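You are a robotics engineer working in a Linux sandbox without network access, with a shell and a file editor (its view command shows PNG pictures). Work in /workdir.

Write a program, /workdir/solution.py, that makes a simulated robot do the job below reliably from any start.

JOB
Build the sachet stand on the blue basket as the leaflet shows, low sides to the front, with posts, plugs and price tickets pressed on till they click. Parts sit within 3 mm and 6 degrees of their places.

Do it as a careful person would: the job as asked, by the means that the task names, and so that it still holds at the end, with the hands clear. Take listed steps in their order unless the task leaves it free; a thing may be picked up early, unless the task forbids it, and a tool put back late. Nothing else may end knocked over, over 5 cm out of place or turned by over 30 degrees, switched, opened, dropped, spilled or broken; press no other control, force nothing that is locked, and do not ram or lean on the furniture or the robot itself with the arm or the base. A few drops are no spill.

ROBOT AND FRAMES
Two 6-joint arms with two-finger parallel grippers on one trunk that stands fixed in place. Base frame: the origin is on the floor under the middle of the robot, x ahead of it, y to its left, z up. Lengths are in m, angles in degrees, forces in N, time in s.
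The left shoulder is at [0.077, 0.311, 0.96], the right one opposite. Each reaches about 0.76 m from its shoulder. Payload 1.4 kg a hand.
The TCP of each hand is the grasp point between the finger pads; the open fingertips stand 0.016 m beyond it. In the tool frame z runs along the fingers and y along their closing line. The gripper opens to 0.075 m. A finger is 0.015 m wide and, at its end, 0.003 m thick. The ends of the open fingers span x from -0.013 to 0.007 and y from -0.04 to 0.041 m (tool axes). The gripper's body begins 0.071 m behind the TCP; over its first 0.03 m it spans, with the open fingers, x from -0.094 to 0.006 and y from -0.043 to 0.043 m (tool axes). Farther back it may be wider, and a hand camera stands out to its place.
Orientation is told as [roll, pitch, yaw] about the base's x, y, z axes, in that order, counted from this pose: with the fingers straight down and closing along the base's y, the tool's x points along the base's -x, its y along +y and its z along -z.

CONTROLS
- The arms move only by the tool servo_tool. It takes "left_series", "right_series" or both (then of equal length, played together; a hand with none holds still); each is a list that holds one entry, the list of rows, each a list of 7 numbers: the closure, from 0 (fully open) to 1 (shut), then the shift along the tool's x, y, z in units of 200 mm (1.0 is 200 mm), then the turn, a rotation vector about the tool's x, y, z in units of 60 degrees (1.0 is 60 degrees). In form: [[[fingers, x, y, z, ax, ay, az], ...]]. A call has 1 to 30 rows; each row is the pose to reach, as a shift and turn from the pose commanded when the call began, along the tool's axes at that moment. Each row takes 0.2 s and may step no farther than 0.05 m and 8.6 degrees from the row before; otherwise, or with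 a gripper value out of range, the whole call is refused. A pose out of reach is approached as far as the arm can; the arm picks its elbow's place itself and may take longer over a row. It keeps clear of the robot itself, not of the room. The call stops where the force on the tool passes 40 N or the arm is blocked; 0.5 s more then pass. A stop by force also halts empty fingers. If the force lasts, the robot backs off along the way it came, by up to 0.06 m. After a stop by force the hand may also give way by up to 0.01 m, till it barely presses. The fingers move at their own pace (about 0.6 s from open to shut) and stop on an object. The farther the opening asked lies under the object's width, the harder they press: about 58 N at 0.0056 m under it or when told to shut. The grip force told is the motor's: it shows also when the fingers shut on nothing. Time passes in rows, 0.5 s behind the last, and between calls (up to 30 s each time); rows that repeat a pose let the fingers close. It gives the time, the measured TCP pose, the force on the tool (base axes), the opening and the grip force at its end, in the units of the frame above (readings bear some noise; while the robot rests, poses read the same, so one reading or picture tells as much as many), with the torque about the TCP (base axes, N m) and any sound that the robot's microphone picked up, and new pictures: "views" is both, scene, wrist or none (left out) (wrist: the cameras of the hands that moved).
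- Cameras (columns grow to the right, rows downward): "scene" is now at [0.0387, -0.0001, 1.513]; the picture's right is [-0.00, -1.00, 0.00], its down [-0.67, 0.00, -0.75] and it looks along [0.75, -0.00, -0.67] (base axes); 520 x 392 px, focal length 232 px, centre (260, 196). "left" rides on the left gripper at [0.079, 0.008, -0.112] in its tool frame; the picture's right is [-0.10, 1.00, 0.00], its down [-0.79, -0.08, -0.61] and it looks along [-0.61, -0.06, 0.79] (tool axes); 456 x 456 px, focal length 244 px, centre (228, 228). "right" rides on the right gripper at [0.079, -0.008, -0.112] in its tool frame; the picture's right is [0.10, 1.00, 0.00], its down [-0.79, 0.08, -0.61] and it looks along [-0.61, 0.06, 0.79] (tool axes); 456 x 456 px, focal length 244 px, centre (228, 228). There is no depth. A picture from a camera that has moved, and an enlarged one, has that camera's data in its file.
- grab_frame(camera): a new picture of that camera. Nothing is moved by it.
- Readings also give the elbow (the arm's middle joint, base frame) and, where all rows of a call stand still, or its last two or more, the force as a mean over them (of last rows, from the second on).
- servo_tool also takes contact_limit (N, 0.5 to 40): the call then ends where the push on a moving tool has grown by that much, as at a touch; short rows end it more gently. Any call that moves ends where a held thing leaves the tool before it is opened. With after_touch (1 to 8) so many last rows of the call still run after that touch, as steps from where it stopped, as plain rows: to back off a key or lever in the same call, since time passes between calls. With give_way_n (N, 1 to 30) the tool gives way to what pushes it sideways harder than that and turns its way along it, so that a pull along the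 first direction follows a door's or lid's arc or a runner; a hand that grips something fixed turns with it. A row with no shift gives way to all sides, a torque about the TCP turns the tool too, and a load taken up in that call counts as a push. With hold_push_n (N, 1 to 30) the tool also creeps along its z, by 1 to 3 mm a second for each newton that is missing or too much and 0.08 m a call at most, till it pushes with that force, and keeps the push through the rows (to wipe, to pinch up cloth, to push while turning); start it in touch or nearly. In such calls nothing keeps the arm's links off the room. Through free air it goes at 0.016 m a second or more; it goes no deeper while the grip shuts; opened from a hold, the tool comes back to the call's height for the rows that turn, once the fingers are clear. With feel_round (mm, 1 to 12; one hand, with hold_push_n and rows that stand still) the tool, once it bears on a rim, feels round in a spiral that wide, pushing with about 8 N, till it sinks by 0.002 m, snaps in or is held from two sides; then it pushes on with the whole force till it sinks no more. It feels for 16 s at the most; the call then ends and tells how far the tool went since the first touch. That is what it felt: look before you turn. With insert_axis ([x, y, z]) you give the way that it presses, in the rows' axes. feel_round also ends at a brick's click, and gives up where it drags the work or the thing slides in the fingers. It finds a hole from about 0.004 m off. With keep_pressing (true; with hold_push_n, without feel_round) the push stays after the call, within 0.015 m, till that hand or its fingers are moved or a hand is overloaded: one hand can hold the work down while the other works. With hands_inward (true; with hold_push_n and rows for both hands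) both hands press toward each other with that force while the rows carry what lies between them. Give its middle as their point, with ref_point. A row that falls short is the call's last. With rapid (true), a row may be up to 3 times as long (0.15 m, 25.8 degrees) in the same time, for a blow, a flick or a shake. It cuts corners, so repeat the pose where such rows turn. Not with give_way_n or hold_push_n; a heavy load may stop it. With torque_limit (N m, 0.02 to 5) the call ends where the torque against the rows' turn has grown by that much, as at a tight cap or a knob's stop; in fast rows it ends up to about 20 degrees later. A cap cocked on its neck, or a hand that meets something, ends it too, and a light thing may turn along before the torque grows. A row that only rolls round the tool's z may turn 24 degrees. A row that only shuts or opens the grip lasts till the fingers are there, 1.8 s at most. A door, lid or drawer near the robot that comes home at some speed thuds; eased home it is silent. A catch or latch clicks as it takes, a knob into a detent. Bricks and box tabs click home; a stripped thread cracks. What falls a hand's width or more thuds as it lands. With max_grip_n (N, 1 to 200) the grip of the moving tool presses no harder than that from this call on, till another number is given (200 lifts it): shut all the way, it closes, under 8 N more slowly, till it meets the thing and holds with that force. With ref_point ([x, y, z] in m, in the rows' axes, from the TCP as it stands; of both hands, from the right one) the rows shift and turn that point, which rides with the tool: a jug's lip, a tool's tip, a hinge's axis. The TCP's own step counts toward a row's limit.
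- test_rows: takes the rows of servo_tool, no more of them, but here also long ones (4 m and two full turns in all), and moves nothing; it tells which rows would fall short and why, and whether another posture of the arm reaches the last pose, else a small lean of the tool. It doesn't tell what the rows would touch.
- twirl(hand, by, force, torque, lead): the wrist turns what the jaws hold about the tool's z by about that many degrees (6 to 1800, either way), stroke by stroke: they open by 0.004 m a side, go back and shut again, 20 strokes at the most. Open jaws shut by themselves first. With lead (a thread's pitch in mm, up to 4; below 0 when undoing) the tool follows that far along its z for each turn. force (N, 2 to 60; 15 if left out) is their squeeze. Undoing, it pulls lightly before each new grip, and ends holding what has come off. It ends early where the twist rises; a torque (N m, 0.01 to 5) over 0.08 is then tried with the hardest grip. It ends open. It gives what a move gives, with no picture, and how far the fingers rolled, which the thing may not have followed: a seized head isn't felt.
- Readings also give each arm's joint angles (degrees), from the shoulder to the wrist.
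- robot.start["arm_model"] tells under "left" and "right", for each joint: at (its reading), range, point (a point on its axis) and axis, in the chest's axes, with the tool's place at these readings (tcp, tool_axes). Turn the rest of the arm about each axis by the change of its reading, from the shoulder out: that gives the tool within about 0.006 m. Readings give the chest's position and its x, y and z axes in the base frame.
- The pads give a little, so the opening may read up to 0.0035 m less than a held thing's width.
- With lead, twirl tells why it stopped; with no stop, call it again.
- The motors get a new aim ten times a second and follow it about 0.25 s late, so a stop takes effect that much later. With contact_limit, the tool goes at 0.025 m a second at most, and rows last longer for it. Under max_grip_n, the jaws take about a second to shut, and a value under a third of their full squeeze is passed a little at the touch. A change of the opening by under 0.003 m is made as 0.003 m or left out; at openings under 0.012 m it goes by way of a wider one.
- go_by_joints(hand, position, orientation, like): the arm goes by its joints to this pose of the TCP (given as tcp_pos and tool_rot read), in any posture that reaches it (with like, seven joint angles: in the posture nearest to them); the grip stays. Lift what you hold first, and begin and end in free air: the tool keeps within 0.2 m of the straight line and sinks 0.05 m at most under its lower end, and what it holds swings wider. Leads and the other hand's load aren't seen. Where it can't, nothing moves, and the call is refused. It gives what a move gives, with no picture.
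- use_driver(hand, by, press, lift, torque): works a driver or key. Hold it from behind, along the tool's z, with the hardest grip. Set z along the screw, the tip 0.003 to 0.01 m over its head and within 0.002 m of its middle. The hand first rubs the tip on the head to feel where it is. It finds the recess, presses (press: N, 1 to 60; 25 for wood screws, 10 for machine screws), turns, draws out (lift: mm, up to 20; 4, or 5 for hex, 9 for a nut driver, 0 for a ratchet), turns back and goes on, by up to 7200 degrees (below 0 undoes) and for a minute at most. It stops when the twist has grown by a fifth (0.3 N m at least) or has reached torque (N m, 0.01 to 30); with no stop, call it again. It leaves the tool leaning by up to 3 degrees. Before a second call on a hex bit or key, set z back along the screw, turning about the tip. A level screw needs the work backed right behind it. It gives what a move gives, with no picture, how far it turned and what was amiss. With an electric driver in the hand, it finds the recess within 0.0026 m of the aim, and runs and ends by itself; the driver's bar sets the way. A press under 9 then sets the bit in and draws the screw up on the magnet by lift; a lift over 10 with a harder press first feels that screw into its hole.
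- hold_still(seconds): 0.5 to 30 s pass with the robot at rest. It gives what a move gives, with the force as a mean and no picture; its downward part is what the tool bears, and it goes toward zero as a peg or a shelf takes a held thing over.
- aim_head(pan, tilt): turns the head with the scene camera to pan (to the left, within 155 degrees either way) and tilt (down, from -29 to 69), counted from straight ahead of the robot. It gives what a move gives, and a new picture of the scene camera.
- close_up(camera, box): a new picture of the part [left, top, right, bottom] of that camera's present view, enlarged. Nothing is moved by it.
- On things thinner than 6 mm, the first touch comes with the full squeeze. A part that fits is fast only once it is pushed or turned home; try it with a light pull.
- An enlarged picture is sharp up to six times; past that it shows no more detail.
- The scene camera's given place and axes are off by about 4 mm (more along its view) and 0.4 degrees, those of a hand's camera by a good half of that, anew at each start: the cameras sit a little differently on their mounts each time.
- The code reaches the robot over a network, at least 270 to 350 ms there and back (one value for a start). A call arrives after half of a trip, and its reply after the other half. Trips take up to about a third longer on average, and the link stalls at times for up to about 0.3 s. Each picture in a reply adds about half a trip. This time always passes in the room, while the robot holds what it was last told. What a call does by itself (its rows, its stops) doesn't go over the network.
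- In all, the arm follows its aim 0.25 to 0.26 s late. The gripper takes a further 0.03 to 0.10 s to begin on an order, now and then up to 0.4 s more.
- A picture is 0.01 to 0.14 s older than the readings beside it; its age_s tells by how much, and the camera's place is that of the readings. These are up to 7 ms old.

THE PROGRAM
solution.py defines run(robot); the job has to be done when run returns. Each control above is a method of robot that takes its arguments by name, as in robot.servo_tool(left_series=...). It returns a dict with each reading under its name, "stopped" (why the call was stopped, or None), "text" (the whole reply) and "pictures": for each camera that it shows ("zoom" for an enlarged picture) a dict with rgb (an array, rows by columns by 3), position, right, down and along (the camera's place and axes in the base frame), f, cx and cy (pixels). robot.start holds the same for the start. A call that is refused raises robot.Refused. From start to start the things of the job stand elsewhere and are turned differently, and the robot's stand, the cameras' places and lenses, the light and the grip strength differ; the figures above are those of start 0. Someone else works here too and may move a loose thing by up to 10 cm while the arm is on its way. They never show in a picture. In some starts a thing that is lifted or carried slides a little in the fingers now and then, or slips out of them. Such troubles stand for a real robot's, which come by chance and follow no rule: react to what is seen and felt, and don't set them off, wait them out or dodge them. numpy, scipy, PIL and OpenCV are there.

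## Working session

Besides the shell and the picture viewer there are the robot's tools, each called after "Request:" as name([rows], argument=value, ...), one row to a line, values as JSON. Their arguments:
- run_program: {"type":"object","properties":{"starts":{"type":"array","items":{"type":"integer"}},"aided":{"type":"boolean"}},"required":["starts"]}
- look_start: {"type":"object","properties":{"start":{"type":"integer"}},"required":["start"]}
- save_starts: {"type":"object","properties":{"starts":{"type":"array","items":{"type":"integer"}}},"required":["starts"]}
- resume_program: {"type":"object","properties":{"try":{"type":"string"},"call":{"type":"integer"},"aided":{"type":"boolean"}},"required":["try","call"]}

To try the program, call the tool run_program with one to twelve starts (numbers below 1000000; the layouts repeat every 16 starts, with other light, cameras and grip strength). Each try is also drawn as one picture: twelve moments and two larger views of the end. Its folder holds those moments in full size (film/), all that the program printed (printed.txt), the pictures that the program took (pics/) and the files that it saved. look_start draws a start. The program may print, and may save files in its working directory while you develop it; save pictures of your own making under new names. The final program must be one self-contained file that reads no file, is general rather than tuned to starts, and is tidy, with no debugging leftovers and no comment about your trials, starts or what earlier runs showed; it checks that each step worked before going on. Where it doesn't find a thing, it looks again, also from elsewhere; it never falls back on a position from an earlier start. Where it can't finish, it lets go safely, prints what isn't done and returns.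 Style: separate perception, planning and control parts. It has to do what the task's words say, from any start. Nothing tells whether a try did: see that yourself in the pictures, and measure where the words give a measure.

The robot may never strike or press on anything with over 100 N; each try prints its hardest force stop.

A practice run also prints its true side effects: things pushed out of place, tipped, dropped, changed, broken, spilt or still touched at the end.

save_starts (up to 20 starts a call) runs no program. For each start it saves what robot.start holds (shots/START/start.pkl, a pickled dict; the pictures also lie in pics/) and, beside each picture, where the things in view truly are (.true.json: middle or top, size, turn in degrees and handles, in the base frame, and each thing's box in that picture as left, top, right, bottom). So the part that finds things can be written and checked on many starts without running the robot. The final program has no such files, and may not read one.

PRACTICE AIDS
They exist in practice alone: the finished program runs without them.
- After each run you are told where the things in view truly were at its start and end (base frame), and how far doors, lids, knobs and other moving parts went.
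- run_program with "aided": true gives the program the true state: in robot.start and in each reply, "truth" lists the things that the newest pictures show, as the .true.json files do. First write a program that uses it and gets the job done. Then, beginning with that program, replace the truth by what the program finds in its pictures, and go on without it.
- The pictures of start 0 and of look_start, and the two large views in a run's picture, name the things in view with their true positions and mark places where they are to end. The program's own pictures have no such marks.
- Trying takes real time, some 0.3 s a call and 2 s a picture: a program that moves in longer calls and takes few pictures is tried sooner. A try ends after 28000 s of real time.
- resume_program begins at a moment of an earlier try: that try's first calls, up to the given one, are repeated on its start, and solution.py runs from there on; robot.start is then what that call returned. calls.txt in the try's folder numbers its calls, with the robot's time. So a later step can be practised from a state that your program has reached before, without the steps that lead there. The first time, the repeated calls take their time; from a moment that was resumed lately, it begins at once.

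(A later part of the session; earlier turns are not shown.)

```bash
cd /workdir && cat exp/opt.py dev.py build.py && ./py build.py exp/opt.py && ./py -c "import solution" && echo ok
```

```text
# ---- development hooks ----
import pickle as _pk, time as _tm, traceback as _tb, os as _os
np.set_printoptions(suppress=True, precision=2, linewidth=200)
_D = dict(call=0, pic=0, log=[], n=0, truth=[])
class _Rec:
    def __init__(s, robot): s._r = robot; s.start = robot.start; s.Refused = robot.Refused
    def __getattr__(s, name):
        def f(**kw):
            r = getattr(s._r, name)(**kw); _D['call'] += 1
            if r.get('pictures'): _D['pic'] += 1
            if r.get('truth'): _D['truth'] = r['truth']
            _D['log'].append((name, kw, {**r, 'pictures': {k: {**p, 'rgb': None} for k, p in r.get('pictures', {}).items()}}))
            if 'time' in r: _D['last'] = r
            extra = [l for l in r['text'].split('\n') if any(w in l for w in ('sound', 'click', 'thud', 'heard', 'short', 'left the', 'reach'))]
            if r['stopped'] or extra: print('   !! call', _D['call'], r['stopped'] or '', extra)
            return r
        return f
def _overlay(fit, view, k=1.5):
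    im = (255 * (np.clip(view.rgb, 0, 255)[:, :, ::-1] / 255) ** 0.8).astype(np.uint8)
    im = cv2.resize(im, None, fx=k, fy=k, interpolation=cv2.INTER_CUBIC)
    for e, h in fit.matches:
        if e.view is view:
            uv = (view.project(apply(e.body.world, e.points))[0] + 0.5) * k - 0.5
            for q, ok in zip(uv, h): cv2.circle(im, (int(q[0] * 16), int(q[1] * 16)), 16, (255, 255, 0) if ok else (255, 0, 255), -1, cv2.LINE_AA, 4)
    return im
_run0 = Fit.run
def _run(s, *a, **k):
    t = _tm.process_time(); _run0(s, *a, **k); _D['n'] += 1
    if not s.views: return s
    ims = [_overlay(s, v) for v in s.views]; H = max(i.shape[0] for i in ims)
    cv2.imwrite('fit%03d.jpg' % _D['n'], np.hstack([np.pad(i, ((0, H - i.shape[0]), (0, 4), (0, 0))) for i in ims]))
    out = []
    for f, a0 in zip(s.frames, s.anchors):
        v = to_vector(inv(a0) @ f.local); b = [x for x in s.bodies if x.rides_on(f)]
        sh, n = s.support(*b) if b else (0, 0)
        if isinstance(f, Thing): out.append('%s %.2f/%d %.1f' % (f.name[:6], sh, n, np.linalg.norm(v[:3]) * 1e3))
        else: out.append('%s %s%s' % (f.name, np.round(v[:3] * 1e3, 1), np.round(v[3:] / DEG, 1)) + (' %.2f/%d' % (sh, n) if n and not isinstance(f, Hand) else ''))
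    print('   fit%03d c%d p%d %.1fs %.2f/%d |' % (_D['n'], _D['call'], _D['pic'], _tm.process_time() - t, *s.support()), ' | '.join(out))
    return s
Fit.run = _run
_job = run
def run(robot):
    t = _tm.time()
    try: _job(_Rec(robot))
    except Exception: print(_tb.format_exc())
    _pk.dump((dict(robot.start), _D['log']), open('log.pkl', 'wb'))
    print('calls', _D['call'], 'pics', _D['pic'], 'real %.0f s' % (_tm.time() - t), 'cpu %.0f' % _tm.process_time(), ' ' * 2500)
if 'Builder' in globals():
    _LAST = globals().get('_LAST', 99)
    def _restore(h): h._believe(h.state)
    def _dump(b):
        fr = b.bench.things + [h.grip for h in b.hands]
        return dict(call=_D['call'], b={k: v for k, v in vars(b).items() if k in ('done', 'home')},
            things=[(t.local, t.doubt, None if t.parent is None else fr.index(t.parent)) for t in b.bench.things],
            hands=[({k: getattr(h, k) for k in ('state', 'covariance', 'gain', 'q', 'seen_at', 'width')}, h.camera.local, h.grip.local,
                    {k: getattr(b.arms[h], k) for k in ('command', 'load', 'closure', 'adrift', 'motors', 'lag')}) for h in b.hands],
            eyes=({k: getattr(b.eyes, k) for k in ('camera_doubt', 'gain')}, {**b.eyes.whole, 'rgb': None}, b.eyes.head.local, b.eyes.camera.local, [fr.index(t) for t in b.eyes.missing]))
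    def _load(b, d):
        fr = b.bench.things + [h.grip for h in b.hands]; vars(b).update(d['b'])
        for t, (l, c, p) in zip(b.bench.things, d['things']): t.local, t.doubt, t.parent = l.copy(), c, None if p is None else fr[p]
        for h, (v, c, g, a) in zip(b.hands, d['hands']):
            vars(h).update({k: np.copy(x) if isinstance(x, np.ndarray) else x for k, x in v.items()}); h.camera.local, h.grip.local = c, g; vars(b.arms[h]).update(a); _restore(h)
        v, w, b.eyes.head.local, b.eyes.camera.local, m = d['eyes']; vars(b.eyes).update(v)
        b.eyes.whole = {**w, 'rgb': np.zeros((392, 520, 3))}; b.eyes.missing = {fr[k] for k in m}
    _init0 = Builder.__init__
    def _init(s, robot):
        _D['b'] = s
        if '_SNAP' not in globals(): return _init0(s, robot)
        import base64
        d = _pk.loads(base64.b64decode(_SNAP)); _D['call'] = d['call']; _D['last'] = d['last']
        pic = dict(right=[1, 0, 0], down=[0, 1, 0], along=[0, 0, 1], position=[0, 0, 0])
        robot.start = {**d['last'], 'pictures': dict(left=pic, right=pic)}
        _init0(s, robot); _load(s, d); s.get_ready = lambda: None
    Builder.__init__ = _init
    def _snap(name):
        with open('snaps.pkl', 'ab') as f: _pk.dump((name, {**_dump(_D['b']), 'pic': _D['pic'], 'last': {k: v for k, v in _D['last'].items() if k not in ('pictures', 'text', 'truth')}}), f)
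    _mount0 = Builder.mount
    def _mount(s, part, bearer, seat, *a, **k):
        print('=== step', s.done, part.name, 'call', _D['call'], 'time', _D['last']['time'], 'cpu %.0f' % _tm.process_time())
        _snap('step%d' % s.done); _D['part'] = (part, bearer, seat)
        if s.done >= _LAST: raise RuntimeError('dev stop')
        return _mount0(s, part, bearer, seat, *a, **k)
    Builder.mount = _mount
    _look0 = Eyes.look
    def _look(s, *a, **k):
        _snap('fit%03d' % (_D['n'] + 1)); r = _look0(s, *a, **k); _say('seen'); return r
    Eyes.look = _look
    _survey0 = Eyes.survey
    def _survey(s, *a, **k):
        if s.whole: _snap('survey%d' % _D['call'])
        r = _survey0(s, *a, **k); print('   survey: missing', [t.name for t in s.missing]); return r
    Eyes.survey = _survey
    def _say(tag, arm=None):
        if 'part' not in _D: return
        part, bearer, seat = _D['part']; M = inv(bearer.world @ seat) @ part.world
        if np.linalg.norm(M[:3, 3]) > 0.045: return
        yaw = (yaw_of(M) + KINDS[part.kind].symmetry / 2) % KINDS[part.kind].symmetry - KINDS[part.kind].symmetry / 2
        print('     %s c%d' % (tag, _D['call']), np.round(M[:3, 3] / MM, 1), np.round([M[0, 2] / DEG, M[1, 2] / DEG, yaw], 1), 'F', _D['last'][arm.side + '_force'] if arm else '')
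    def _hook(name):
        f0 = getattr(Arm, name)
        def f(s, *a, **k):
            c = _D['call']; r = f0(s, *a, **k)
            if name == 'settle':
                m = to_vector(inv(a[0]) @ s.hand.world); print('   settle', _D['call'] - c, np.round(a[0][:3, :3] @ m[:3] / MM, 1), np.round(m[3:] / DEG, 1))
            if name == 'fingers' and a[0] == 0: print('   width', s.hand.width)
            _say(name + (' %.0f' % np.linalg.norm(a[1]) if name == 'bear' else ''), s); return r
        setattr(Arm, name, f)
    for _n in ('settle', 'shift', 'bear', 'fingers'): _hook(_n)
    _hold0 = Builder.take_hold
    def _hold(s, part, plan):
        hand, grasp = plan.hand, plan.grasp
        print('   hold', hand.side, part.name, 'tilt %.0f' % (180 - lean_of(grasp)), 'hd %.0f' % yaw_of(grasp @ pose(turn('y', 180))), np.round(grasp[:3, 3] / MM), 'w', plan.kind.width, 'q', np.round(hand.joints_for(part.world @ grasp) / DEG))
        return _hold0(s, part, plan)
    _rec0 = Eyes.recognise
    def _rec(s, part, views, place):
        _snap('rec%d' % _D['call']); Fit.run = _run0
        _pk.dump((part.name, place, [(np.clip(v.rgb, 0, 255).astype(np.uint8), v.camera.world, v.f, v.centre) for v in views]), open('rec%d.pkl' % _D['call'], 'wb'))
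        r = _rec0(s, part, views, place); Fit.run = _run
        print('   recognise c%d' % _D['call'], r, len(views), 'views', np.round(place / MM), '->', np.round(apply(part.world, part.ball[0]) / MM), 'lean %.0f' % lean_of(part.world), part.parent and part.parent.name)
        Fit(views, [part], s.known(), {part: spread(0.01, 0.01)}).run(False)
        return r
    Eyes.recognise = _rec
    Builder.take_hold = _hold
"""build.py [extra files]: concatenates src/*.py (+ dev hooks + extras) into solution.py; 'final' = src only"""
import glob,sys
a=sys.argv[1:]
s=''.join(open(f).read() for f in sorted(glob.glob('/workdir/src/*.py'))).rstrip()+'\n'
if a!=['final']:
    for f in a+['/workdir/dev.py']: s+='\n\n'+open(f).read()
open('/workdir/solution.py','w').write(s); print(len(s.splitlines()),'lines')
2185 lines
ok
```

Request:
run_program(starts=[42,43,44,45,46,47,49,50,51,52,56,64])

```text
start 42: the program ran to its end; ended at 1945 s after 823 calls; force stops 0; side effects: none; picture: runs/024_start42/film.png
truly, at the start (base frame, m): blue basket middle [0.62, -0.071, 0.762], turned -89.0 degrees; basket divider middle [0.467, -0.243, 0.774], turned -92.0 degrees; red basket middle [0.682, 0.211, 0.762], turned -106.0 degrees; basket divider middle [0.465, -0.283, 0.774], turned -92.0 degrees; green basket middle [0.646, -0.349, 0.762], turned -93.0 degrees; basket divider middle [0.464, -0.323, 0.774], turned -92.0 degrees; header sign middle [0.789, -0.092, 0.781], turned -61.0 degrees; blue price ticket middle [0.46, -0.087, 0.769], turned -93.0 degrees; blue post middle [0.491, 0.224, 0.788], turned -99.0 degrees; blue post middle [0.484, 0.185, 0.788], turned -99.0 degrees; blue post middle [0.478, 0.145, 0.788], turned -99.0 degrees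; blue post middle [0.472, 0.106, 0.788], turned -99.0 degrees; red price ticket middle [0.467, 0.029, 0.769], turned -93.0 degrees; red post middle [0.534, 0.217, 0.788], turned -99.0 degrees; red post middle [0.528, 0.178, 0.788], turned -99.0 degrees; red post middle [0.521, 0.138, 0.788], turned -99.0 degrees
truly, at the end (base frame, m): blue basket middle [0.625, -0.091, 0.762], turned -91.0 degrees; basket divider middle [0.623, -0.092, 0.97], turned -91.0 degrees; red basket middle [0.624, -0.091, 0.862], turned -91.0 degrees; basket divider middle [0.625, -0.091, 0.87], turned -91.0 degrees; green basket middle [0.624, -0.091, 0.962], turned -91.0 degrees; basket divider middle [0.626, -0.091, 0.77], turned -91.0 degrees; header sign middle [0.725, -0.065, 0.748], turned -77.0 degrees; blue price ticket middle [0.565, -0.045, 0.773], turned -91.0 degrees; blue post middle [0.566, 0.005, 0.812], turned -135.0 degrees; blue post middle [0.686, 0.004, 0.812], turned -130.0 degrees; blue post middle [0.564, -0.185, 0.812], turned -140.0 degrees; blue post middle [0.684, -0.186, 0.812], turned -129.0 degrees; red price ticket middle [0.565, -0.045, 0.873], turned -91.0 degrees; red post middle [0.565, 0.005, 0.912], turned -120.0 degrees; red post middle [0.685, 0.003, 0.912], turned -131.0 degrees; red post middle [0.563, -0.185, 0.912], turned -130.0 degrees

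start 43: the program ran to its end; ended at 1950 s after 822 calls; force stops 0; side effects: none; picture: runs/024_start43/film.png
truly, at the start (base frame, m): blue basket middle [0.609, -0.071, 0.762], turned -87.0 degrees; red basket middle [0.736, 0.209, 0.762], turned -104.0 degrees; basket divider middle [0.466, -0.27, 0.774], turned -104.0 degrees; green basket middle [0.678, -0.356, 0.762], turned -104.0 degrees; basket divider middle [0.457, -0.309, 0.774], turned -104.0 degrees; header sign middle [0.736, -0.07, 0.781], turned -91.0 degrees; blue price ticket middle [0.474, -0.104, 0.769], turned -83.0 degrees; blue post middle [0.488, 0.234, 0.788], turned -102.0 degrees; blue post middle [0.48, 0.195, 0.788], turned -102.0 degrees; blue post middle [0.472, 0.156, 0.788], turned -102.0 degrees; blue post middle [0.464, 0.117, 0.788], turned -102.0 degrees; red price ticket middle [0.459, 0.011, 0.769], turned -83.0 degrees; red post middle [0.531, 0.225, 0.788], turned -102.0 degrees; red post middle [0.523, 0.186, 0.788], turned -102.0 degrees; red post middle [0.515, 0.147, 0.788], turned -102.0 degrees; red post middle [0.507, 0.108, 0.788], turned -102.0 degrees
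truly, at the end (base frame, m): blue basket middle [0.599, -0.067, 0.762], turned -89.0 degrees; basket divider middle [0.598, -0.067, 0.97], turned -89.0 degrees; red basket middle [0.599, -0.067, 0.862], turned -89.0 degrees; basket divider middle [0.598, -0.067, 0.87], turned -89.0 degrees; green basket middle [0.598, -0.067, 0.962], turned -89.0 degrees; basket divider middle [0.6, -0.067, 0.77], turned -89.0 degrees; header sign middle [0.658, -0.066, 1.004], turned -89.0 degrees; blue price ticket middle [0.538, -0.023, 0.773], turned -89.0 degrees; blue post middle [0.538, 0.027, 0.812], turned -109.0 degrees; blue post middle [0.658, 0.029, 0.812], turned -129.0 degrees; blue post middle [0.541, -0.163, 0.812], turned -138.0 degrees; blue post middle [0.661, -0.161, 0.812], turned -139.0 degrees; red price ticket middle [0.538, -0.023, 0.873], turned -89.0 degrees; red post middle [0.537, 0.027, 0.912], turned -120.0 degrees; red post middle [0.657, 0.029, 0.912], turned -119.0 degrees; red post middle [0.54, -0.163, 0.912], turned -138.0 degrees

start 44: the program ran to its end; ended at 1865 s after 788 calls; force stops 0; side effects: none; picture: runs/024_start44/film.png
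truly, at the start (base frame, m): blue basket middle [0.601, -0.056, 0.762], turned -93.0 degrees; basket divider middle [0.527, -0.209, 0.774], turned -93.0 degrees; red basket middle [0.72, 0.207, 0.762], turned -81.0 degrees; green basket middle [0.677, -0.363, 0.762], turned -93.0 degrees; basket divider middle [0.523, -0.289, 0.774], turned -93.0 degrees; header sign middle [0.782, -0.077, 0.781], turned -82.0 degrees; blue price ticket middle [0.449, -0.092, 0.769], turned -92.0 degrees; blue post middle [0.451, 0.221, 0.788], turned -77.0 degrees; blue post middle [0.46, 0.182, 0.788], turned -77.0 degrees; blue post middle [0.47, 0.143, 0.788], turned -77.0 degrees; blue post middle [0.479, 0.104, 0.788], turned -77.0 degrees; red price ticket middle [0.453, 0.023, 0.769], turned -92.0 degrees; red post middle [0.494, 0.231, 0.788], turned -77.0 degrees; red post middle [0.503, 0.192, 0.788], turned -77.0 degrees; red post middle [0.512, 0.153, 0.788], turned -77.0 degrees; red post middle [0.522, 0.114, 0.788], turned -77.0 degrees
truly, at the end (base frame, m): blue basket middle [0.575, -0.043, 0.762], turned -82.0 degrees; basket divider middle [0.574, -0.044, 0.97], turned -82.0 degrees; red basket middle [0.574, -0.043, 0.862], turned -82.0 degrees; basket divider middle [0.574, -0.044, 0.87], turned -82.0 degrees; green basket middle [0.574, -0.044, 0.962], turned -82.0 degrees; basket divider middle [0.575, -0.043, 0.77], turned -82.0 degrees; header sign middle [0.633, -0.035, 1.004], turned -82.0 degrees; blue price ticket middle [0.51, -0.007, 0.773], turned -83.0 degrees; blue post middle [0.503, 0.043, 0.812], turned -92.0 degrees; blue post middle [0.622, 0.059, 0.812], turned -92.0 degrees; blue post middle [0.528, -0.145, 0.812], turned -93.0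 degrees; blue post middle [0.647, -0.129, 0.812], turned -93.0 degrees; red price ticket middle [0.509, -0.007, 0.873], turned -82.0 degrees; red post middle [0.502, 0.043, 0.912], turned -83.0 degrees; red post middle [0.528, -0.146, 0.912], turned -93.0 degrees; red post middle [0.647, -0.129, 0.912], turned -63.0 degrees

start 45: the program ran to its end; ended at 1977 s after 834 calls; force stops 0; side effects: none; picture: runs/024_start45/film.png
truly, at the start (base frame, m): blue basket middle [0.643, -0.043, 0.762], turned -94.0 degrees; basket divider middle [0.514, -0.223, 0.774], turned -65.0 degrees; red basket middle [0.712, 0.222, 0.762], turned -72.0 degrees; basket divider middle [0.531, -0.26, 0.774], turned -65.0 degrees; green basket middle [0.701, -0.354, 0.762], turned -87.0 degrees; basket divider middle [0.548, -0.296, 0.774], turned -65.0 degrees; header sign middle [0.763, -0.063, 0.781], turned -89.0 degrees; blue price ticket middle [0.474, -0.092, 0.769], turned -110.0 degrees; blue post middle [0.428, 0.204, 0.788], turned -66.0 degrees; blue post middle [0.444, 0.167, 0.788], turned -66.0 degrees; blue post middle [0.46, 0.13, 0.788], turned -66.0 degrees; blue post middle [0.476, 0.094, 0.788], turned -66.0 degrees; red price ticket middle [0.513, 0.018, 0.769], turned -110.0 degrees; red post middle [0.468, 0.221, 0.788], turned -66.0 degrees; red post middle [0.484, 0.185, 0.788], turned -66.0 degrees; red post middle [0.5, 0.148, 0.788], turned -66.0 degrees
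truly, at the end (base frame, m): blue basket middle [0.629, -0.035, 0.762], turned -90.0 degrees; basket divider middle [0.627, -0.036, 0.97], turned -90.0 degrees; red basket middle [0.628, -0.035, 0.862], turned -90.0 degrees; basket divider middle [0.628, -0.035, 0.87], turned -90.0 degrees; green basket middle [0.628, -0.036, 0.962], turned -90.0 degrees; basket divider middle [0.629, -0.035, 0.77], turned -90.0 degrees; header sign middle [0.687, -0.037, 1.004], turned -90.0 degrees; blue price ticket middle [0.569, 0.01, 0.773], turned -90.0 degrees; blue post middle [0.569, 0.06, 0.812], turned -71.0 degrees; blue post middle [0.568, -0.13, 0.812], turned -87.0 degrees; blue post middle [0.688, -0.13, 0.812], turned -100.0 degrees; red price ticket middle [0.568, 0.01, 0.873], turned -90.0 degrees; red post middle [0.569, 0.06, 0.912], turned -72.0 degrees; red post middle [0.689, 0.059, 0.912], turned -100.0 degrees; red post middle [0.567, -0.13, 0.912], turned -90.0 degrees; red post middle [0.687, -0.131, 0.912], turned -86.0 degrees

start 46: the program ran to its end; ended at 1901 s after 805 calls; force stops 0; side effects: none; picture: runs/024_start46/film.png
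truly, at the start (base frame, m): blue basket middle [0.617, -0.063, 0.762], turned -78.0 degrees; basket divider middle [0.491, -0.244, 0.774], turned -95.0 degrees; red basket middle [0.698, 0.215, 0.762], turned -101.0 degrees; basket divider middle [0.488, -0.284, 0.774], turned -95.0 degrees; green basket middle [0.672, -0.355, 0.762], turned -96.0 degrees; basket divider middle [0.484, -0.324, 0.774], turned -95.0 degrees; header sign middle [0.771, -0.046, 0.781], turned -88.0 degrees; blue price ticket middle [0.467, -0.076, 0.769], turned -94.0 degrees; blue post middle [0.487, 0.252, 0.788], turned -111.0 degrees; blue post middle [0.473, 0.215, 0.788], turned -111.0 degrees; blue post middle [0.459, 0.178, 0.788], turned -111.0 degrees; blue post middle [0.445, 0.14, 0.788], turned -111.0 degrees; red price ticket middle [0.475, 0.04, 0.769], turned -94.0 degrees; red post middle [0.528, 0.237, 0.788], turned -111.0 degrees; red post middle [0.514, 0.199, 0.788], turned -111.0 degrees; red post middle [0.5, 0.162, 0.788], turned -111.0 degrees
truly, at the end (base frame, m): blue basket middle [0.615, -0.041, 0.762], turned -70.0 degrees; basket divider middle [0.615, -0.041, 0.97], turned -70.0 degrees; red basket middle [0.614, -0.041, 0.862], turned -70.0 degrees; basket divider middle [0.615, -0.041, 0.87], turned -70.0 degrees; green basket middle [0.614, -0.041, 0.962], turned -70.0 degrees; basket divider middle [0.616, -0.041, 0.77], turned -70.0 degrees; header sign middle [0.671, -0.02, 1.004], turned -70.0 degrees; blue price ticket middle [0.543, -0.019, 0.773], turned -70.0 degrees; blue post middle [0.526, 0.028, 0.812], turned -135.0 degrees; blue post middle [0.639, 0.069, 0.812], turned -121.0 degrees; blue post middle [0.591, -0.15, 0.812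], turned -137.0 degrees; blue post middle [0.704, -0.11, 0.812], turned -143.0 degrees; red price ticket middle [0.543, -0.019, 0.873], turned -70.0 degrees; red post middle [0.526, 0.028, 0.912], turned -120.0 degrees; red post middle [0.639, 0.069, 0.912], turned -121.0 degrees; red post middle [0.59, -0.15, 0.912], turned -141.0 degrees

start 47: the program ran to its end; ended at 1923 s after 787 calls; force stops 0; side effects: none; picture: runs/024_start47/film.png
truly, at the start (base frame, m): blue basket middle [0.621, -0.076, 0.762], turned -87.0 degrees; basket divider middle [0.473, -0.218, 0.774], turned -100.0 degrees; red basket middle [0.709, 0.244, 0.762], turned -102.0 degrees; basket divider middle [0.466, -0.257, 0.774], turned -100.0 degrees; green basket middle [0.66, -0.358, 0.762], turned -101.0 degrees; basket divider middle [0.46, -0.297, 0.774], turned -100.0 degrees; header sign middle [0.776, -0.077, 0.781], turned -108.0 degrees; blue price ticket middle [0.459, -0.124, 0.769], turned -99.0 degrees; blue post middle [0.507, 0.23, 0.788], turned -117.0 degrees; blue post middle [0.489, 0.194, 0.788], turned -117.0 degrees; blue post middle [0.471, 0.158, 0.788], turned -117.0 degrees; blue post middle [0.453, 0.123, 0.788], turned -117.0 degrees; red price ticket middle [0.477, -0.009, 0.769], turned -99.0 degrees; red post middle [0.546, 0.21, 0.788], turned -117.0 degrees; red post middle [0.528, 0.174, 0.788], turned -117.0 degrees; red post middle [0.51, 0.139, 0.788], turned -117.0 degrees
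truly, at the end (base frame, m): blue basket middle [0.619, -0.062, 0.762], turned -86.0 degrees; basket divider middle [0.617, -0.062, 0.97], turned -86.0 degrees; red basket middle [0.619, -0.062, 0.862], turned -86.0 degrees; basket divider middle [0.619, -0.061, 0.87], turned -86.0 degrees; green basket middle [0.618, -0.062, 0.962], turned -86.0 degrees; basket divider middle [0.62, -0.062, 0.77], turned -86.0 degrees; header sign middle [0.678, -0.057, 1.004], turned -86.0 degrees; blue price ticket middle [0.556, -0.022, 0.773], turned -86.0 degrees; blue post middle [0.552, 0.028, 0.812], turned -131.0 degrees; blue post middle [0.672, 0.037, 0.812], turned -133.0 degrees; blue post middle [0.567, -0.161, 0.812], turned -146.0 degrees; blue post middle [0.686, -0.152, 0.812], turned -145.0 degrees; red price ticket middle [0.555, -0.021, 0.873], turned -86.0 degrees; red post middle [0.552, 0.028, 0.912], turned -134.0 degrees; red post middle [0.671, 0.037, 0.912], turned -126.0 degrees; red post middle [0.566, -0.161, 0.912], turned -146.0 degrees

start 49: the program ran to its end; ended at 1995 s after 853 calls; force stops 0; side effects: none; picture: runs/024_start49/film.png
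truly, at the start (base frame, m): blue basket middle [0.613, -0.067, 0.762], turned -75.0 degrees; basket divider middle [0.481, -0.231, 0.774], turned -92.0 degrees; red basket middle [0.699, 0.212, 0.762], turned -79.0 degrees; basket divider middle [0.479, -0.271, 0.774], turned -92.0 degrees; green basket middle [0.691, -0.333, 0.762], turned -93.0 degrees; basket divider middle [0.478, -0.311, 0.774], turned -92.0 degrees; header sign middle [0.75, -0.063, 0.781], turned -89.0 degrees; blue price ticket middle [0.465, -0.008, 0.769], turned -87.0 degrees; blue post middle [0.5, 0.31, 0.788], turned -118.0 degrees; blue post middle [0.481, 0.274, 0.788], turned -118.0 degrees; blue post middle [0.463, 0.239, 0.788], turned -118.0 degrees; blue post middle [0.444, 0.204, 0.788], turned -118.0 degrees; red price ticket middle [0.458, 0.108, 0.769], turned -87.0 degrees; red post middle [0.539, 0.289, 0.788], turned -118.0 degrees; red post middle [0.52, 0.254, 0.788], turned -118.0 degrees; red post middle [0.502, 0.218, 0.788], turned -118.0 degrees
truly, at the end (base frame, m): blue basket middle [0.601, -0.08, 0.762], turned -64.0 degrees; basket divider middle [0.601, -0.08, 0.97], turned -64.0 degrees; red basket middle [0.601, -0.08, 0.862], turned -64.0 degrees; basket divider middle [0.601, -0.08, 0.87], turned -64.0 degrees; green basket middle [0.6, -0.08, 0.962], turned -64.0 degrees; basket divider middle [0.601, -0.08, 0.77], turned -64.0 degrees; header sign middle [0.654, -0.054, 1.004], turned -64.0 degrees; blue price ticket middle [0.528, -0.066, 0.773], turned -64.0 degrees; blue post middle [0.505, -0.021, 0.812], turned -149.0 degrees; blue post middle [0.613, 0.032, 0.812], turned -134.0 degrees; blue post middle [0.589, -0.192, 0.812], turned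 -143.0 degrees; blue post middle [0.697, -0.139, 0.812], turned -143.0 degrees; red price ticket middle [0.527, -0.066, 0.873], turned -64.0 degrees; red post middle [0.505, -0.021, 0.912], turned -144.0 degrees; red post middle [0.613, 0.031, 0.912], turned -124.0 degrees; red post middle [0.589, -0.192, 0.912], turned -143.0 degrees

start 50: the program ran to its end; ended at 2538 s after 1056 calls; force stops 0; side effects: none; picture: runs/024_start50/film.png
truly, at the start (base frame, m): blue basket middle [0.641, -0.047, 0.762], turned -89.0 degrees; basket divider middle [0.466, -0.224, 0.774], turned -92.0 degrees; red basket middle [0.798, 0.2, 0.762], turned -74.0 degrees; basket divider middle [0.465, -0.264, 0.774], turned -92.0 degrees; green basket middle [0.689, -0.314, 0.762], turned -73.0 degrees; basket divider middle [0.463, -0.304, 0.774], turned -92.0 degrees; header sign middle [0.775, -0.05, 0.781], turned -99.0 degrees; blue price ticket middle [0.485, -0.081, 0.769], turned -82.0 degrees; blue post middle [0.438, 0.239, 0.788], turned -68.0 degrees; blue post middle [0.453, 0.202, 0.788], turned -68.0 degrees; blue post middle [0.468, 0.165, 0.788], turned -68.0 degrees; blue post middle [0.483, 0.128, 0.788], turned -68.0 degrees; red price ticket middle [0.469, 0.034, 0.769], turned -82.0 degrees; red post middle [0.478, 0.256, 0.788], turned -68.0 degrees; red post middle [0.493, 0.219, 0.788], turned -68.0 degrees; red post middle [0.509, 0.182, 0.788], turned -68.0 degrees
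truly, at the end (base frame, m): blue basket middle [0.643, -0.042, 0.762], turned -94.0 degrees; basket divider middle [0.642, -0.043, 0.97], turned -94.0 degrees; red basket middle [0.642, -0.043, 0.862], turned -94.0 degrees; basket divider middle [0.643, -0.043, 0.87], turned -94.0 degrees; green basket middle [0.642, -0.043, 0.962], turned -94.0 degrees; basket divider middle [0.644, -0.042, 0.77], turned -94.0 degrees; header sign middle [0.701, -0.047, 1.004], turned -94.0 degrees; blue price ticket middle [0.586, 0.007, 0.773], turned -94.0 degrees; blue post middle [0.589, 0.056, 0.812], turned -87.0 degrees; blue post middle [0.709, 0.048, 0.812], turned -114.0 degrees; blue post middle [0.576, -0.133, 0.812], turned -115.0 degrees; blue post middle [0.696, -0.141, 0.812], turned -104.0 degrees; red price ticket middle [0.585, 0.006, 0.873], turned -94.0 degrees; red post middle [0.589, 0.056, 0.912], turned -93.0 degrees; red post middle [0.708, 0.048, 0.912], turned -114.0 degrees; red post middle [0.576, -0.134, 0.912], turned -94.0 degrees

start 51: the program ran to its end; ended at 1727 s after 749 calls; force stops 0; side effects: none; picture: runs/024_start51/film.png
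truly, at the start (base frame, m): blue basket middle [0.593, -0.05, 0.762], turned -83.0 degrees; basket divider middle [0.479, -0.209, 0.774], turned -89.0 degrees; red basket middle [0.685, 0.211, 0.762], turned -81.0 degrees; basket divider middle [0.48, -0.249, 0.774], turned -89.0 degrees; green basket middle [0.651, -0.351, 0.762], turned -84.0 degrees; basket divider middle [0.48, -0.289, 0.774], turned -89.0 degrees; header sign middle [0.759, -0.108, 0.781], turned -84.0 degrees; blue price ticket middle [0.466, -0.133, 0.769], turned -89.0 degrees; blue post middle [0.435, 0.239, 0.788], turned -66.0 degrees; blue post middle [0.451, 0.203, 0.788], turned -66.0 degrees; blue post middle [0.468, 0.166, 0.788], turned -66.0 degrees; blue post middle [0.484, 0.13, 0.788], turned -66.0 degrees; red price ticket middle [0.463, -0.017, 0.769], turned -89.0 degrees; red post middle [0.476, 0.257, 0.788], turned -66.0 degrees; red post middle [0.492, 0.221, 0.788], turned -66.0 degrees; red post middle [0.508, 0.184, 0.788], turned -66.0 degrees
truly, at the end (base frame, m): blue basket middle [0.587, -0.053, 0.762], turned -84.0 degrees; basket divider middle [0.586, -0.053, 0.97], turned -84.0 degrees; red basket middle [0.586, -0.053, 0.862], turned -84.0 degrees; basket divider middle [0.587, -0.053, 0.87], turned -85.0 degrees; green basket middle [0.585, -0.053, 0.962], turned -84.0 degrees; basket divider middle [0.586, -0.053, 0.77], turned -84.0 degrees; header sign middle [0.645, -0.046, 1.004], turned -84.0 degrees; blue price ticket middle [0.523, -0.014, 0.773], turned -84.0 degrees; blue post middle [0.518, 0.036, 0.812], turned -94.0 degrees; blue post middle [0.637, 0.048, 0.812], turned -103.0 degrees; blue post middle [0.536, -0.153, 0.812], turned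 -105.0 degrees; blue post middle [0.656, -0.141, 0.812], turned -94.0 degrees; red price ticket middle [0.522, -0.014, 0.873], turned -84.0 degrees; red post middle [0.517, 0.036, 0.912], turned -94.0 degrees; red post middle [0.636, 0.048, 0.912], turned -105.0 degrees; red post middle [0.536, -0.153, 0.912], turned -94.0 degrees

start 52: the program ran to its end; ended at 1979 s after 822 calls; force stops 0; side effects: none; picture: runs/024_start52/film.png
truly, at the start (base frame, m): blue basket middle [0.602, -0.068, 0.762], turned -90.0 degrees; basket divider middle [0.498, -0.239, 0.774], turned -77.0 degrees; red basket middle [0.762, 0.247, 0.762], turned -105.0 degrees; basket divider middle [0.507, -0.278, 0.774], turned -77.0 degrees; green basket middle [0.684, -0.358, 0.762], turned -99.0 degrees; basket divider middle [0.517, -0.317, 0.774], turned -77.0 degrees; header sign middle [0.784, -0.083, 0.781], turned -107.0 degrees; blue price ticket middle [0.495, -0.142, 0.769], turned -89.0 degrees; blue post middle [0.469, 0.209, 0.788], turned -93.0 degrees; blue post middle [0.467, 0.169, 0.788], turned -93.0 degrees; blue post middle [0.465, 0.129, 0.788], turned -93.0 degrees; blue post middle [0.463, 0.089, 0.788], turned -93.0 degrees; red price ticket middle [0.493, -0.026, 0.769], turned -89.0 degrees; red post middle [0.513, 0.206, 0.788], turned -93.0 degrees; red post middle [0.511, 0.166, 0.788], turned -93.0 degrees; red post middle [0.509, 0.126, 0.788], turned -93.0 degrees
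truly, at the end (base frame, m): blue basket middle [0.602, -0.058, 0.762], turned -92.0 degrees; basket divider middle [0.6, -0.058, 0.97], turned -92.0 degrees; red basket middle [0.601, -0.058, 0.862], turned -92.0 degrees; basket divider middle [0.602, -0.058, 0.87], turned -92.0 degrees; green basket middle [0.601, -0.058, 0.962], turned -92.0 degrees; basket divider middle [0.602, -0.058, 0.77], turned -92.0 degrees; header sign middle [0.661, -0.06, 1.004], turned -92.0 degrees; blue price ticket middle [0.544, -0.011, 0.773], turned -92.0 degrees; blue post middle [0.546, 0.039, 0.812], turned -102.0 degrees; blue post middle [0.666, 0.034, 0.812], turned -109.0 degrees; blue post middle [0.538, -0.151, 0.812], turned -134.0 degrees; blue post middle [0.658, -0.156, 0.812], turned -132.0 degrees; red price ticket middle [0.543, -0.011, 0.873], turned -92.0 degrees; red post middle [0.545, 0.039, 0.912], turned -112.0 degrees; red post middle [0.665, 0.034, 0.912], turned -102.0 degrees; red post middle [0.537, -0.151, 0.912], turned -132.0 degrees

start 56: the program ran to its end; ended at 1830 s after 754 calls; force stops 0; side effects: none; picture: runs/024_start56/film.png
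truly, at the start (base frame, m): blue basket middle [0.622, -0.045, 0.762], turned -86.0 degrees; basket divider middle [0.463, -0.231, 0.774], turned -96.0 degrees; red basket middle [0.706, 0.228, 0.762], turned -56.0 degrees; basket divider middle [0.458, -0.271, 0.774], turned -96.0 degrees; green basket middle [0.689, -0.311, 0.762], turned -92.0 degrees; basket divider middle [0.454, -0.311, 0.774], turned -96.0 degrees; header sign middle [0.74, -0.052, 0.781], turned -89.0 degrees; blue price ticket middle [0.471, -0.11, 0.769], turned -94.0 degrees; blue post middle [0.445, 0.283, 0.788], turned -84.0 degrees; blue post middle [0.449, 0.244, 0.788], turned -84.0 degrees; blue post middle [0.453, 0.204, 0.788], turned -84.0 degrees; blue post middle [0.457, 0.164, 0.788], turned -84.0 degrees; red price ticket middle [0.479, 0.006, 0.769], turned -94.0 degrees; red post middle [0.488, 0.288, 0.788], turned -84.0 degrees; red post middle [0.493, 0.248, 0.788], turned -84.0 degrees; red post middle [0.497, 0.208, 0.788], turned -84.0 degrees
truly, at the end (base frame, m): blue basket middle [0.616, -0.02, 0.762], turned -89.0 degrees; basket divider middle [0.615, -0.021, 0.97], turned -89.0 degrees; red basket middle [0.616, -0.02, 0.862], turned -89.0 degrees; basket divider middle [0.616, -0.02, 0.87], turned -89.0 degrees; green basket middle [0.615, -0.021, 0.962], turned -89.0 degrees; basket divider middle [0.616, -0.02, 0.77], turned -89.0 degrees; header sign middle [0.675, -0.02, 1.004], turned -89.0 degrees; blue price ticket middle [0.555, 0.023, 0.773], turned -89.0 degrees; blue post middle [0.553, 0.073, 0.812], turned -112.0 degrees; blue post middle [0.673, 0.076, 0.812], turned -149.0 degrees; blue post middle [0.558, -0.117, 0.812], turned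 -118.0 degrees; blue post middle [0.678, -0.114, 0.812], turned -117.0 degrees; red price ticket middle [0.555, 0.023, 0.873], turned -89.0 degrees; red post middle [0.554, 0.073, 0.912], turned -111.0 degrees; red post middle [0.674, 0.076, 0.912], turned -108.0 degrees; red post middle [0.558, -0.117, 0.912], turned -117.0 degrees

start 64: the program ran to its end; ended at 2845 s after 1193 calls; force stops 0; side effects: none; picture: runs/024_start64/film.png
truly, at the start (base frame, m): blue basket middle [0.635, -0.045, 0.762], turned -97.0 degrees; basket divider middle [0.529, -0.216, 0.774], turned -94.0 degrees; red basket middle [0.733, 0.218, 0.762], turned -117.0 degrees; green basket middle [0.692, -0.35, 0.762], turned -92.0 degrees; basket divider middle [0.523, -0.296, 0.774], turned -94.0 degrees; header sign middle [0.769, -0.043, 0.781], turned -90.0 degrees; blue price ticket middle [0.491, -0.106, 0.769], turned -96.0 degrees; blue post middle [0.488, 0.304, 0.788], turned -87.0 degrees; blue post middle [0.49, 0.264, 0.788], turned -87.0 degrees; blue post middle [0.492, 0.224, 0.788], turned -87.0 degrees; blue post middle [0.494, 0.184, 0.788], turned -87.0 degrees; red price ticket middle [0.503, 0.01, 0.769], turned -96.0 degrees; red post middle [0.532, 0.306, 0.788], turned -87.0 degrees; red post middle [0.534, 0.266, 0.788], turned -87.0 degrees; red post middle [0.536, 0.226, 0.788], turned -87.0 degrees; red post middle [0.538, 0.186, 0.788], turned -87.0 degrees
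truly, at the end (base frame, m): blue basket middle [0.659, -0.049, 0.762], turned -95.0 degrees; basket divider middle [0.658, -0.054, 0.97], turned -101.0 degrees; red basket middle [0.659, -0.049, 0.862], turned -95.0 degrees; basket divider middle [0.66, -0.049, 0.87], turned -95.0 degrees; green basket middle [0.66, -0.048, 0.962], turned -95.0 degrees; basket divider middle [0.659, -0.049, 0.77], turned -95.0 degrees; header sign middle [0.769, -0.043, 0.781], turned -90.0 degrees; blue price ticket middle [0.603, 0.001, 0.773], turned -95.0 degrees; blue post middle [0.607, 0.051, 0.812], turned -115.0 degrees; blue post middle [0.591, -0.139, 0.812], turned -115.0 degrees; blue post middle [0.711, -0.149, 0.812], turned -125.0 degrees; red price ticket middle [0.603, 0.001, 0.873], turned -95.0 degrees; red post middle [0.607, 0.051, 0.912], turned -114.0 degrees; red post middle [0.727, 0.041, 0.912], turned -134.0 degrees; red post middle [0.591, -0.138, 0.912], turned -115.0 degrees; red post middle [0.711, -0.148, 0.912], turned -114.0 degrees
```

```bash
cd /workdir; for s in 42 43 44 45 46 47 49 50 51 52 56 64; do echo "== $s snaps $(grep -c 'heard: snap' runs/024_start$s/printed.txt)"; grep -E "looking again|slipped|Error|cannot|is built|thud" runs/024_start$s/printed.txt | cut -c1-160; done
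```

```text
== 42 snaps 11
no hand can take the yellow header; looking again
the yellow header has slipped out of the right hand
stopped in row 5 (right hand): the held thing left the tool; the commanded pose is now the measured one; looking again
no hand can take the yellow header; looking again
no hand can take the yellow header; looking again
no hand can take the yellow header; looking again
no hand can take the yellow header; looking again
no hand can take the yellow header; looking again
cannot go on: no hand can take the yellow header
== 43 snaps 13
the stand is built
== 44 snaps 13
the stand is built
== 45 snaps 13
the stand is built
== 46 snaps 13
the stand is built
== 47 snaps 13
the stand is built
== 49 snaps 13
the green ticket went down beside its place; looking again
the stand is built
== 50 snaps 13
the red ticket went down beside its place; looking again
the red ticket went down beside its place; looking again
the green ticket does not find its way in; looking again
the stand is built
== 51 snaps 13
the stand is built
== 52 snaps 13
the stand is built
== 56 snaps 13
the stand is built
== 64 snaps 11
the white divider sticks on its way in; looking again
the white divider sticks on its way in; looking again
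the white divider sticks on its way in; looking again
the white divider sticks on its way in; looking again
the white divider does not find its way in; looking again
the white divider does not find its way in; looking again
the white divider does not find its way in; looking again
cannot go on: the white divider is not where it was
```

```bash
cd /workdir && cat show.sh ln.sh; grep -n "=== step" runs/024_start64/printed.txt | tail -12;  grep -n "=== step" runs/024_start42/printed.txt | tail -10
```

```text
#!/bin/bash
# show.sh run from to : printed.txt between steps, compact
awk -v a="$2" -v b="$3" '/^=== step/{s=$3} s!=""&&s>=a&&s<=b' runs/$1/printed.txt | sed -E 's/ +/ /g; s/\[ /[/g; s/ \]/]/g; s/ p[0-9]+ [0-9.]+s//; s/\| [a-z ]{5,6} +(0\.[6-9]|1\.0)[0-9]\/[0-9]+ 0\.[0-9] ?//g; s/\| [a-z ]{5,6} +0.00\/0 0.0 ?//g; s/-0\.([] ])/0\1/g; s/\.([] ])/\1/g; s/,//g' | cut -c1-220
#!/bin/bash
# ln.sh run from to : printed.txt lines, compact
sed -n "$2,$3p" runs/$1/printed.txt | sed -E 's/ +/ /g; s/\[ /[/g; s/ \]/]/g; s/ p[0-9]+ [0-9.]+s//; s/\| [a-z ]{5,6} +(0\.[6-9]|1\.0)[0-9]\/[0-9]+ 0\.[0-9] ?//g; s/\| [a-z ]{5,6} +0.00\/0 0.0 ?//g; s/-0\.([] ])/0\1/g; s/\.([] ])/\1/g; s/,//g' | grep -vE '^ fit[0-9]+ c[0-9]+ [0-9./]+ *$' | cut -c1-200
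309:=== step 11 red post call 474 time 1107.7 cpu 86
337:=== step 12 red post call 513 time 1195.5 cpu 89
364:=== step 13 green basket call 551 time 1280.3 cpu 92
385:=== step 14 green ticket call 593 time 1379.4 cpu 96
411:=== step 15 white divider call 630 time 1474.1 cpu 102
453:=== step 15 white divider call 695 time 1653.1 cpu 113
500:=== step 15 white divider call 758 time 1817.5 cpu 122
551:=== step 15 white divider call 820 time 1976.5 cpu 128
598:=== step 15 white divider call 876 time 2119.7 cpu 137
673:=== step 15 white divider call 962 time 2324.3 cpu 156
739:=== step 15 white divider call 1052 time 2530.7 cpu 167
801:=== step 15 white divider call 1134 time 2708.7 cpu 175
402:=== step 14 green ticket call 572 time 1262.7 cpu 101
430:=== step 15 white divider call 610 time 1352.1 cpu 107
452:=== step 16 yellow header call 648 time 1452.1 cpu 112
469:=== step 16 yellow header call 676 time 1576.2 cpu 163
499:=== step 16 yellow header call 730 time 1752.1 cpu 187
511:=== step 16 yellow header call 741 time 1767.9 cpu 197
523:=== step 16 yellow header call 752 time 1783.6 cpu 207
535:=== step 16 yellow header call 763 time 1799.3 cpu 217
547:=== step 16 yellow header call 774 time 1814.9 cpu 227
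559:=== step 16 yellow header call 785 time 1830.7 cpu 237
```

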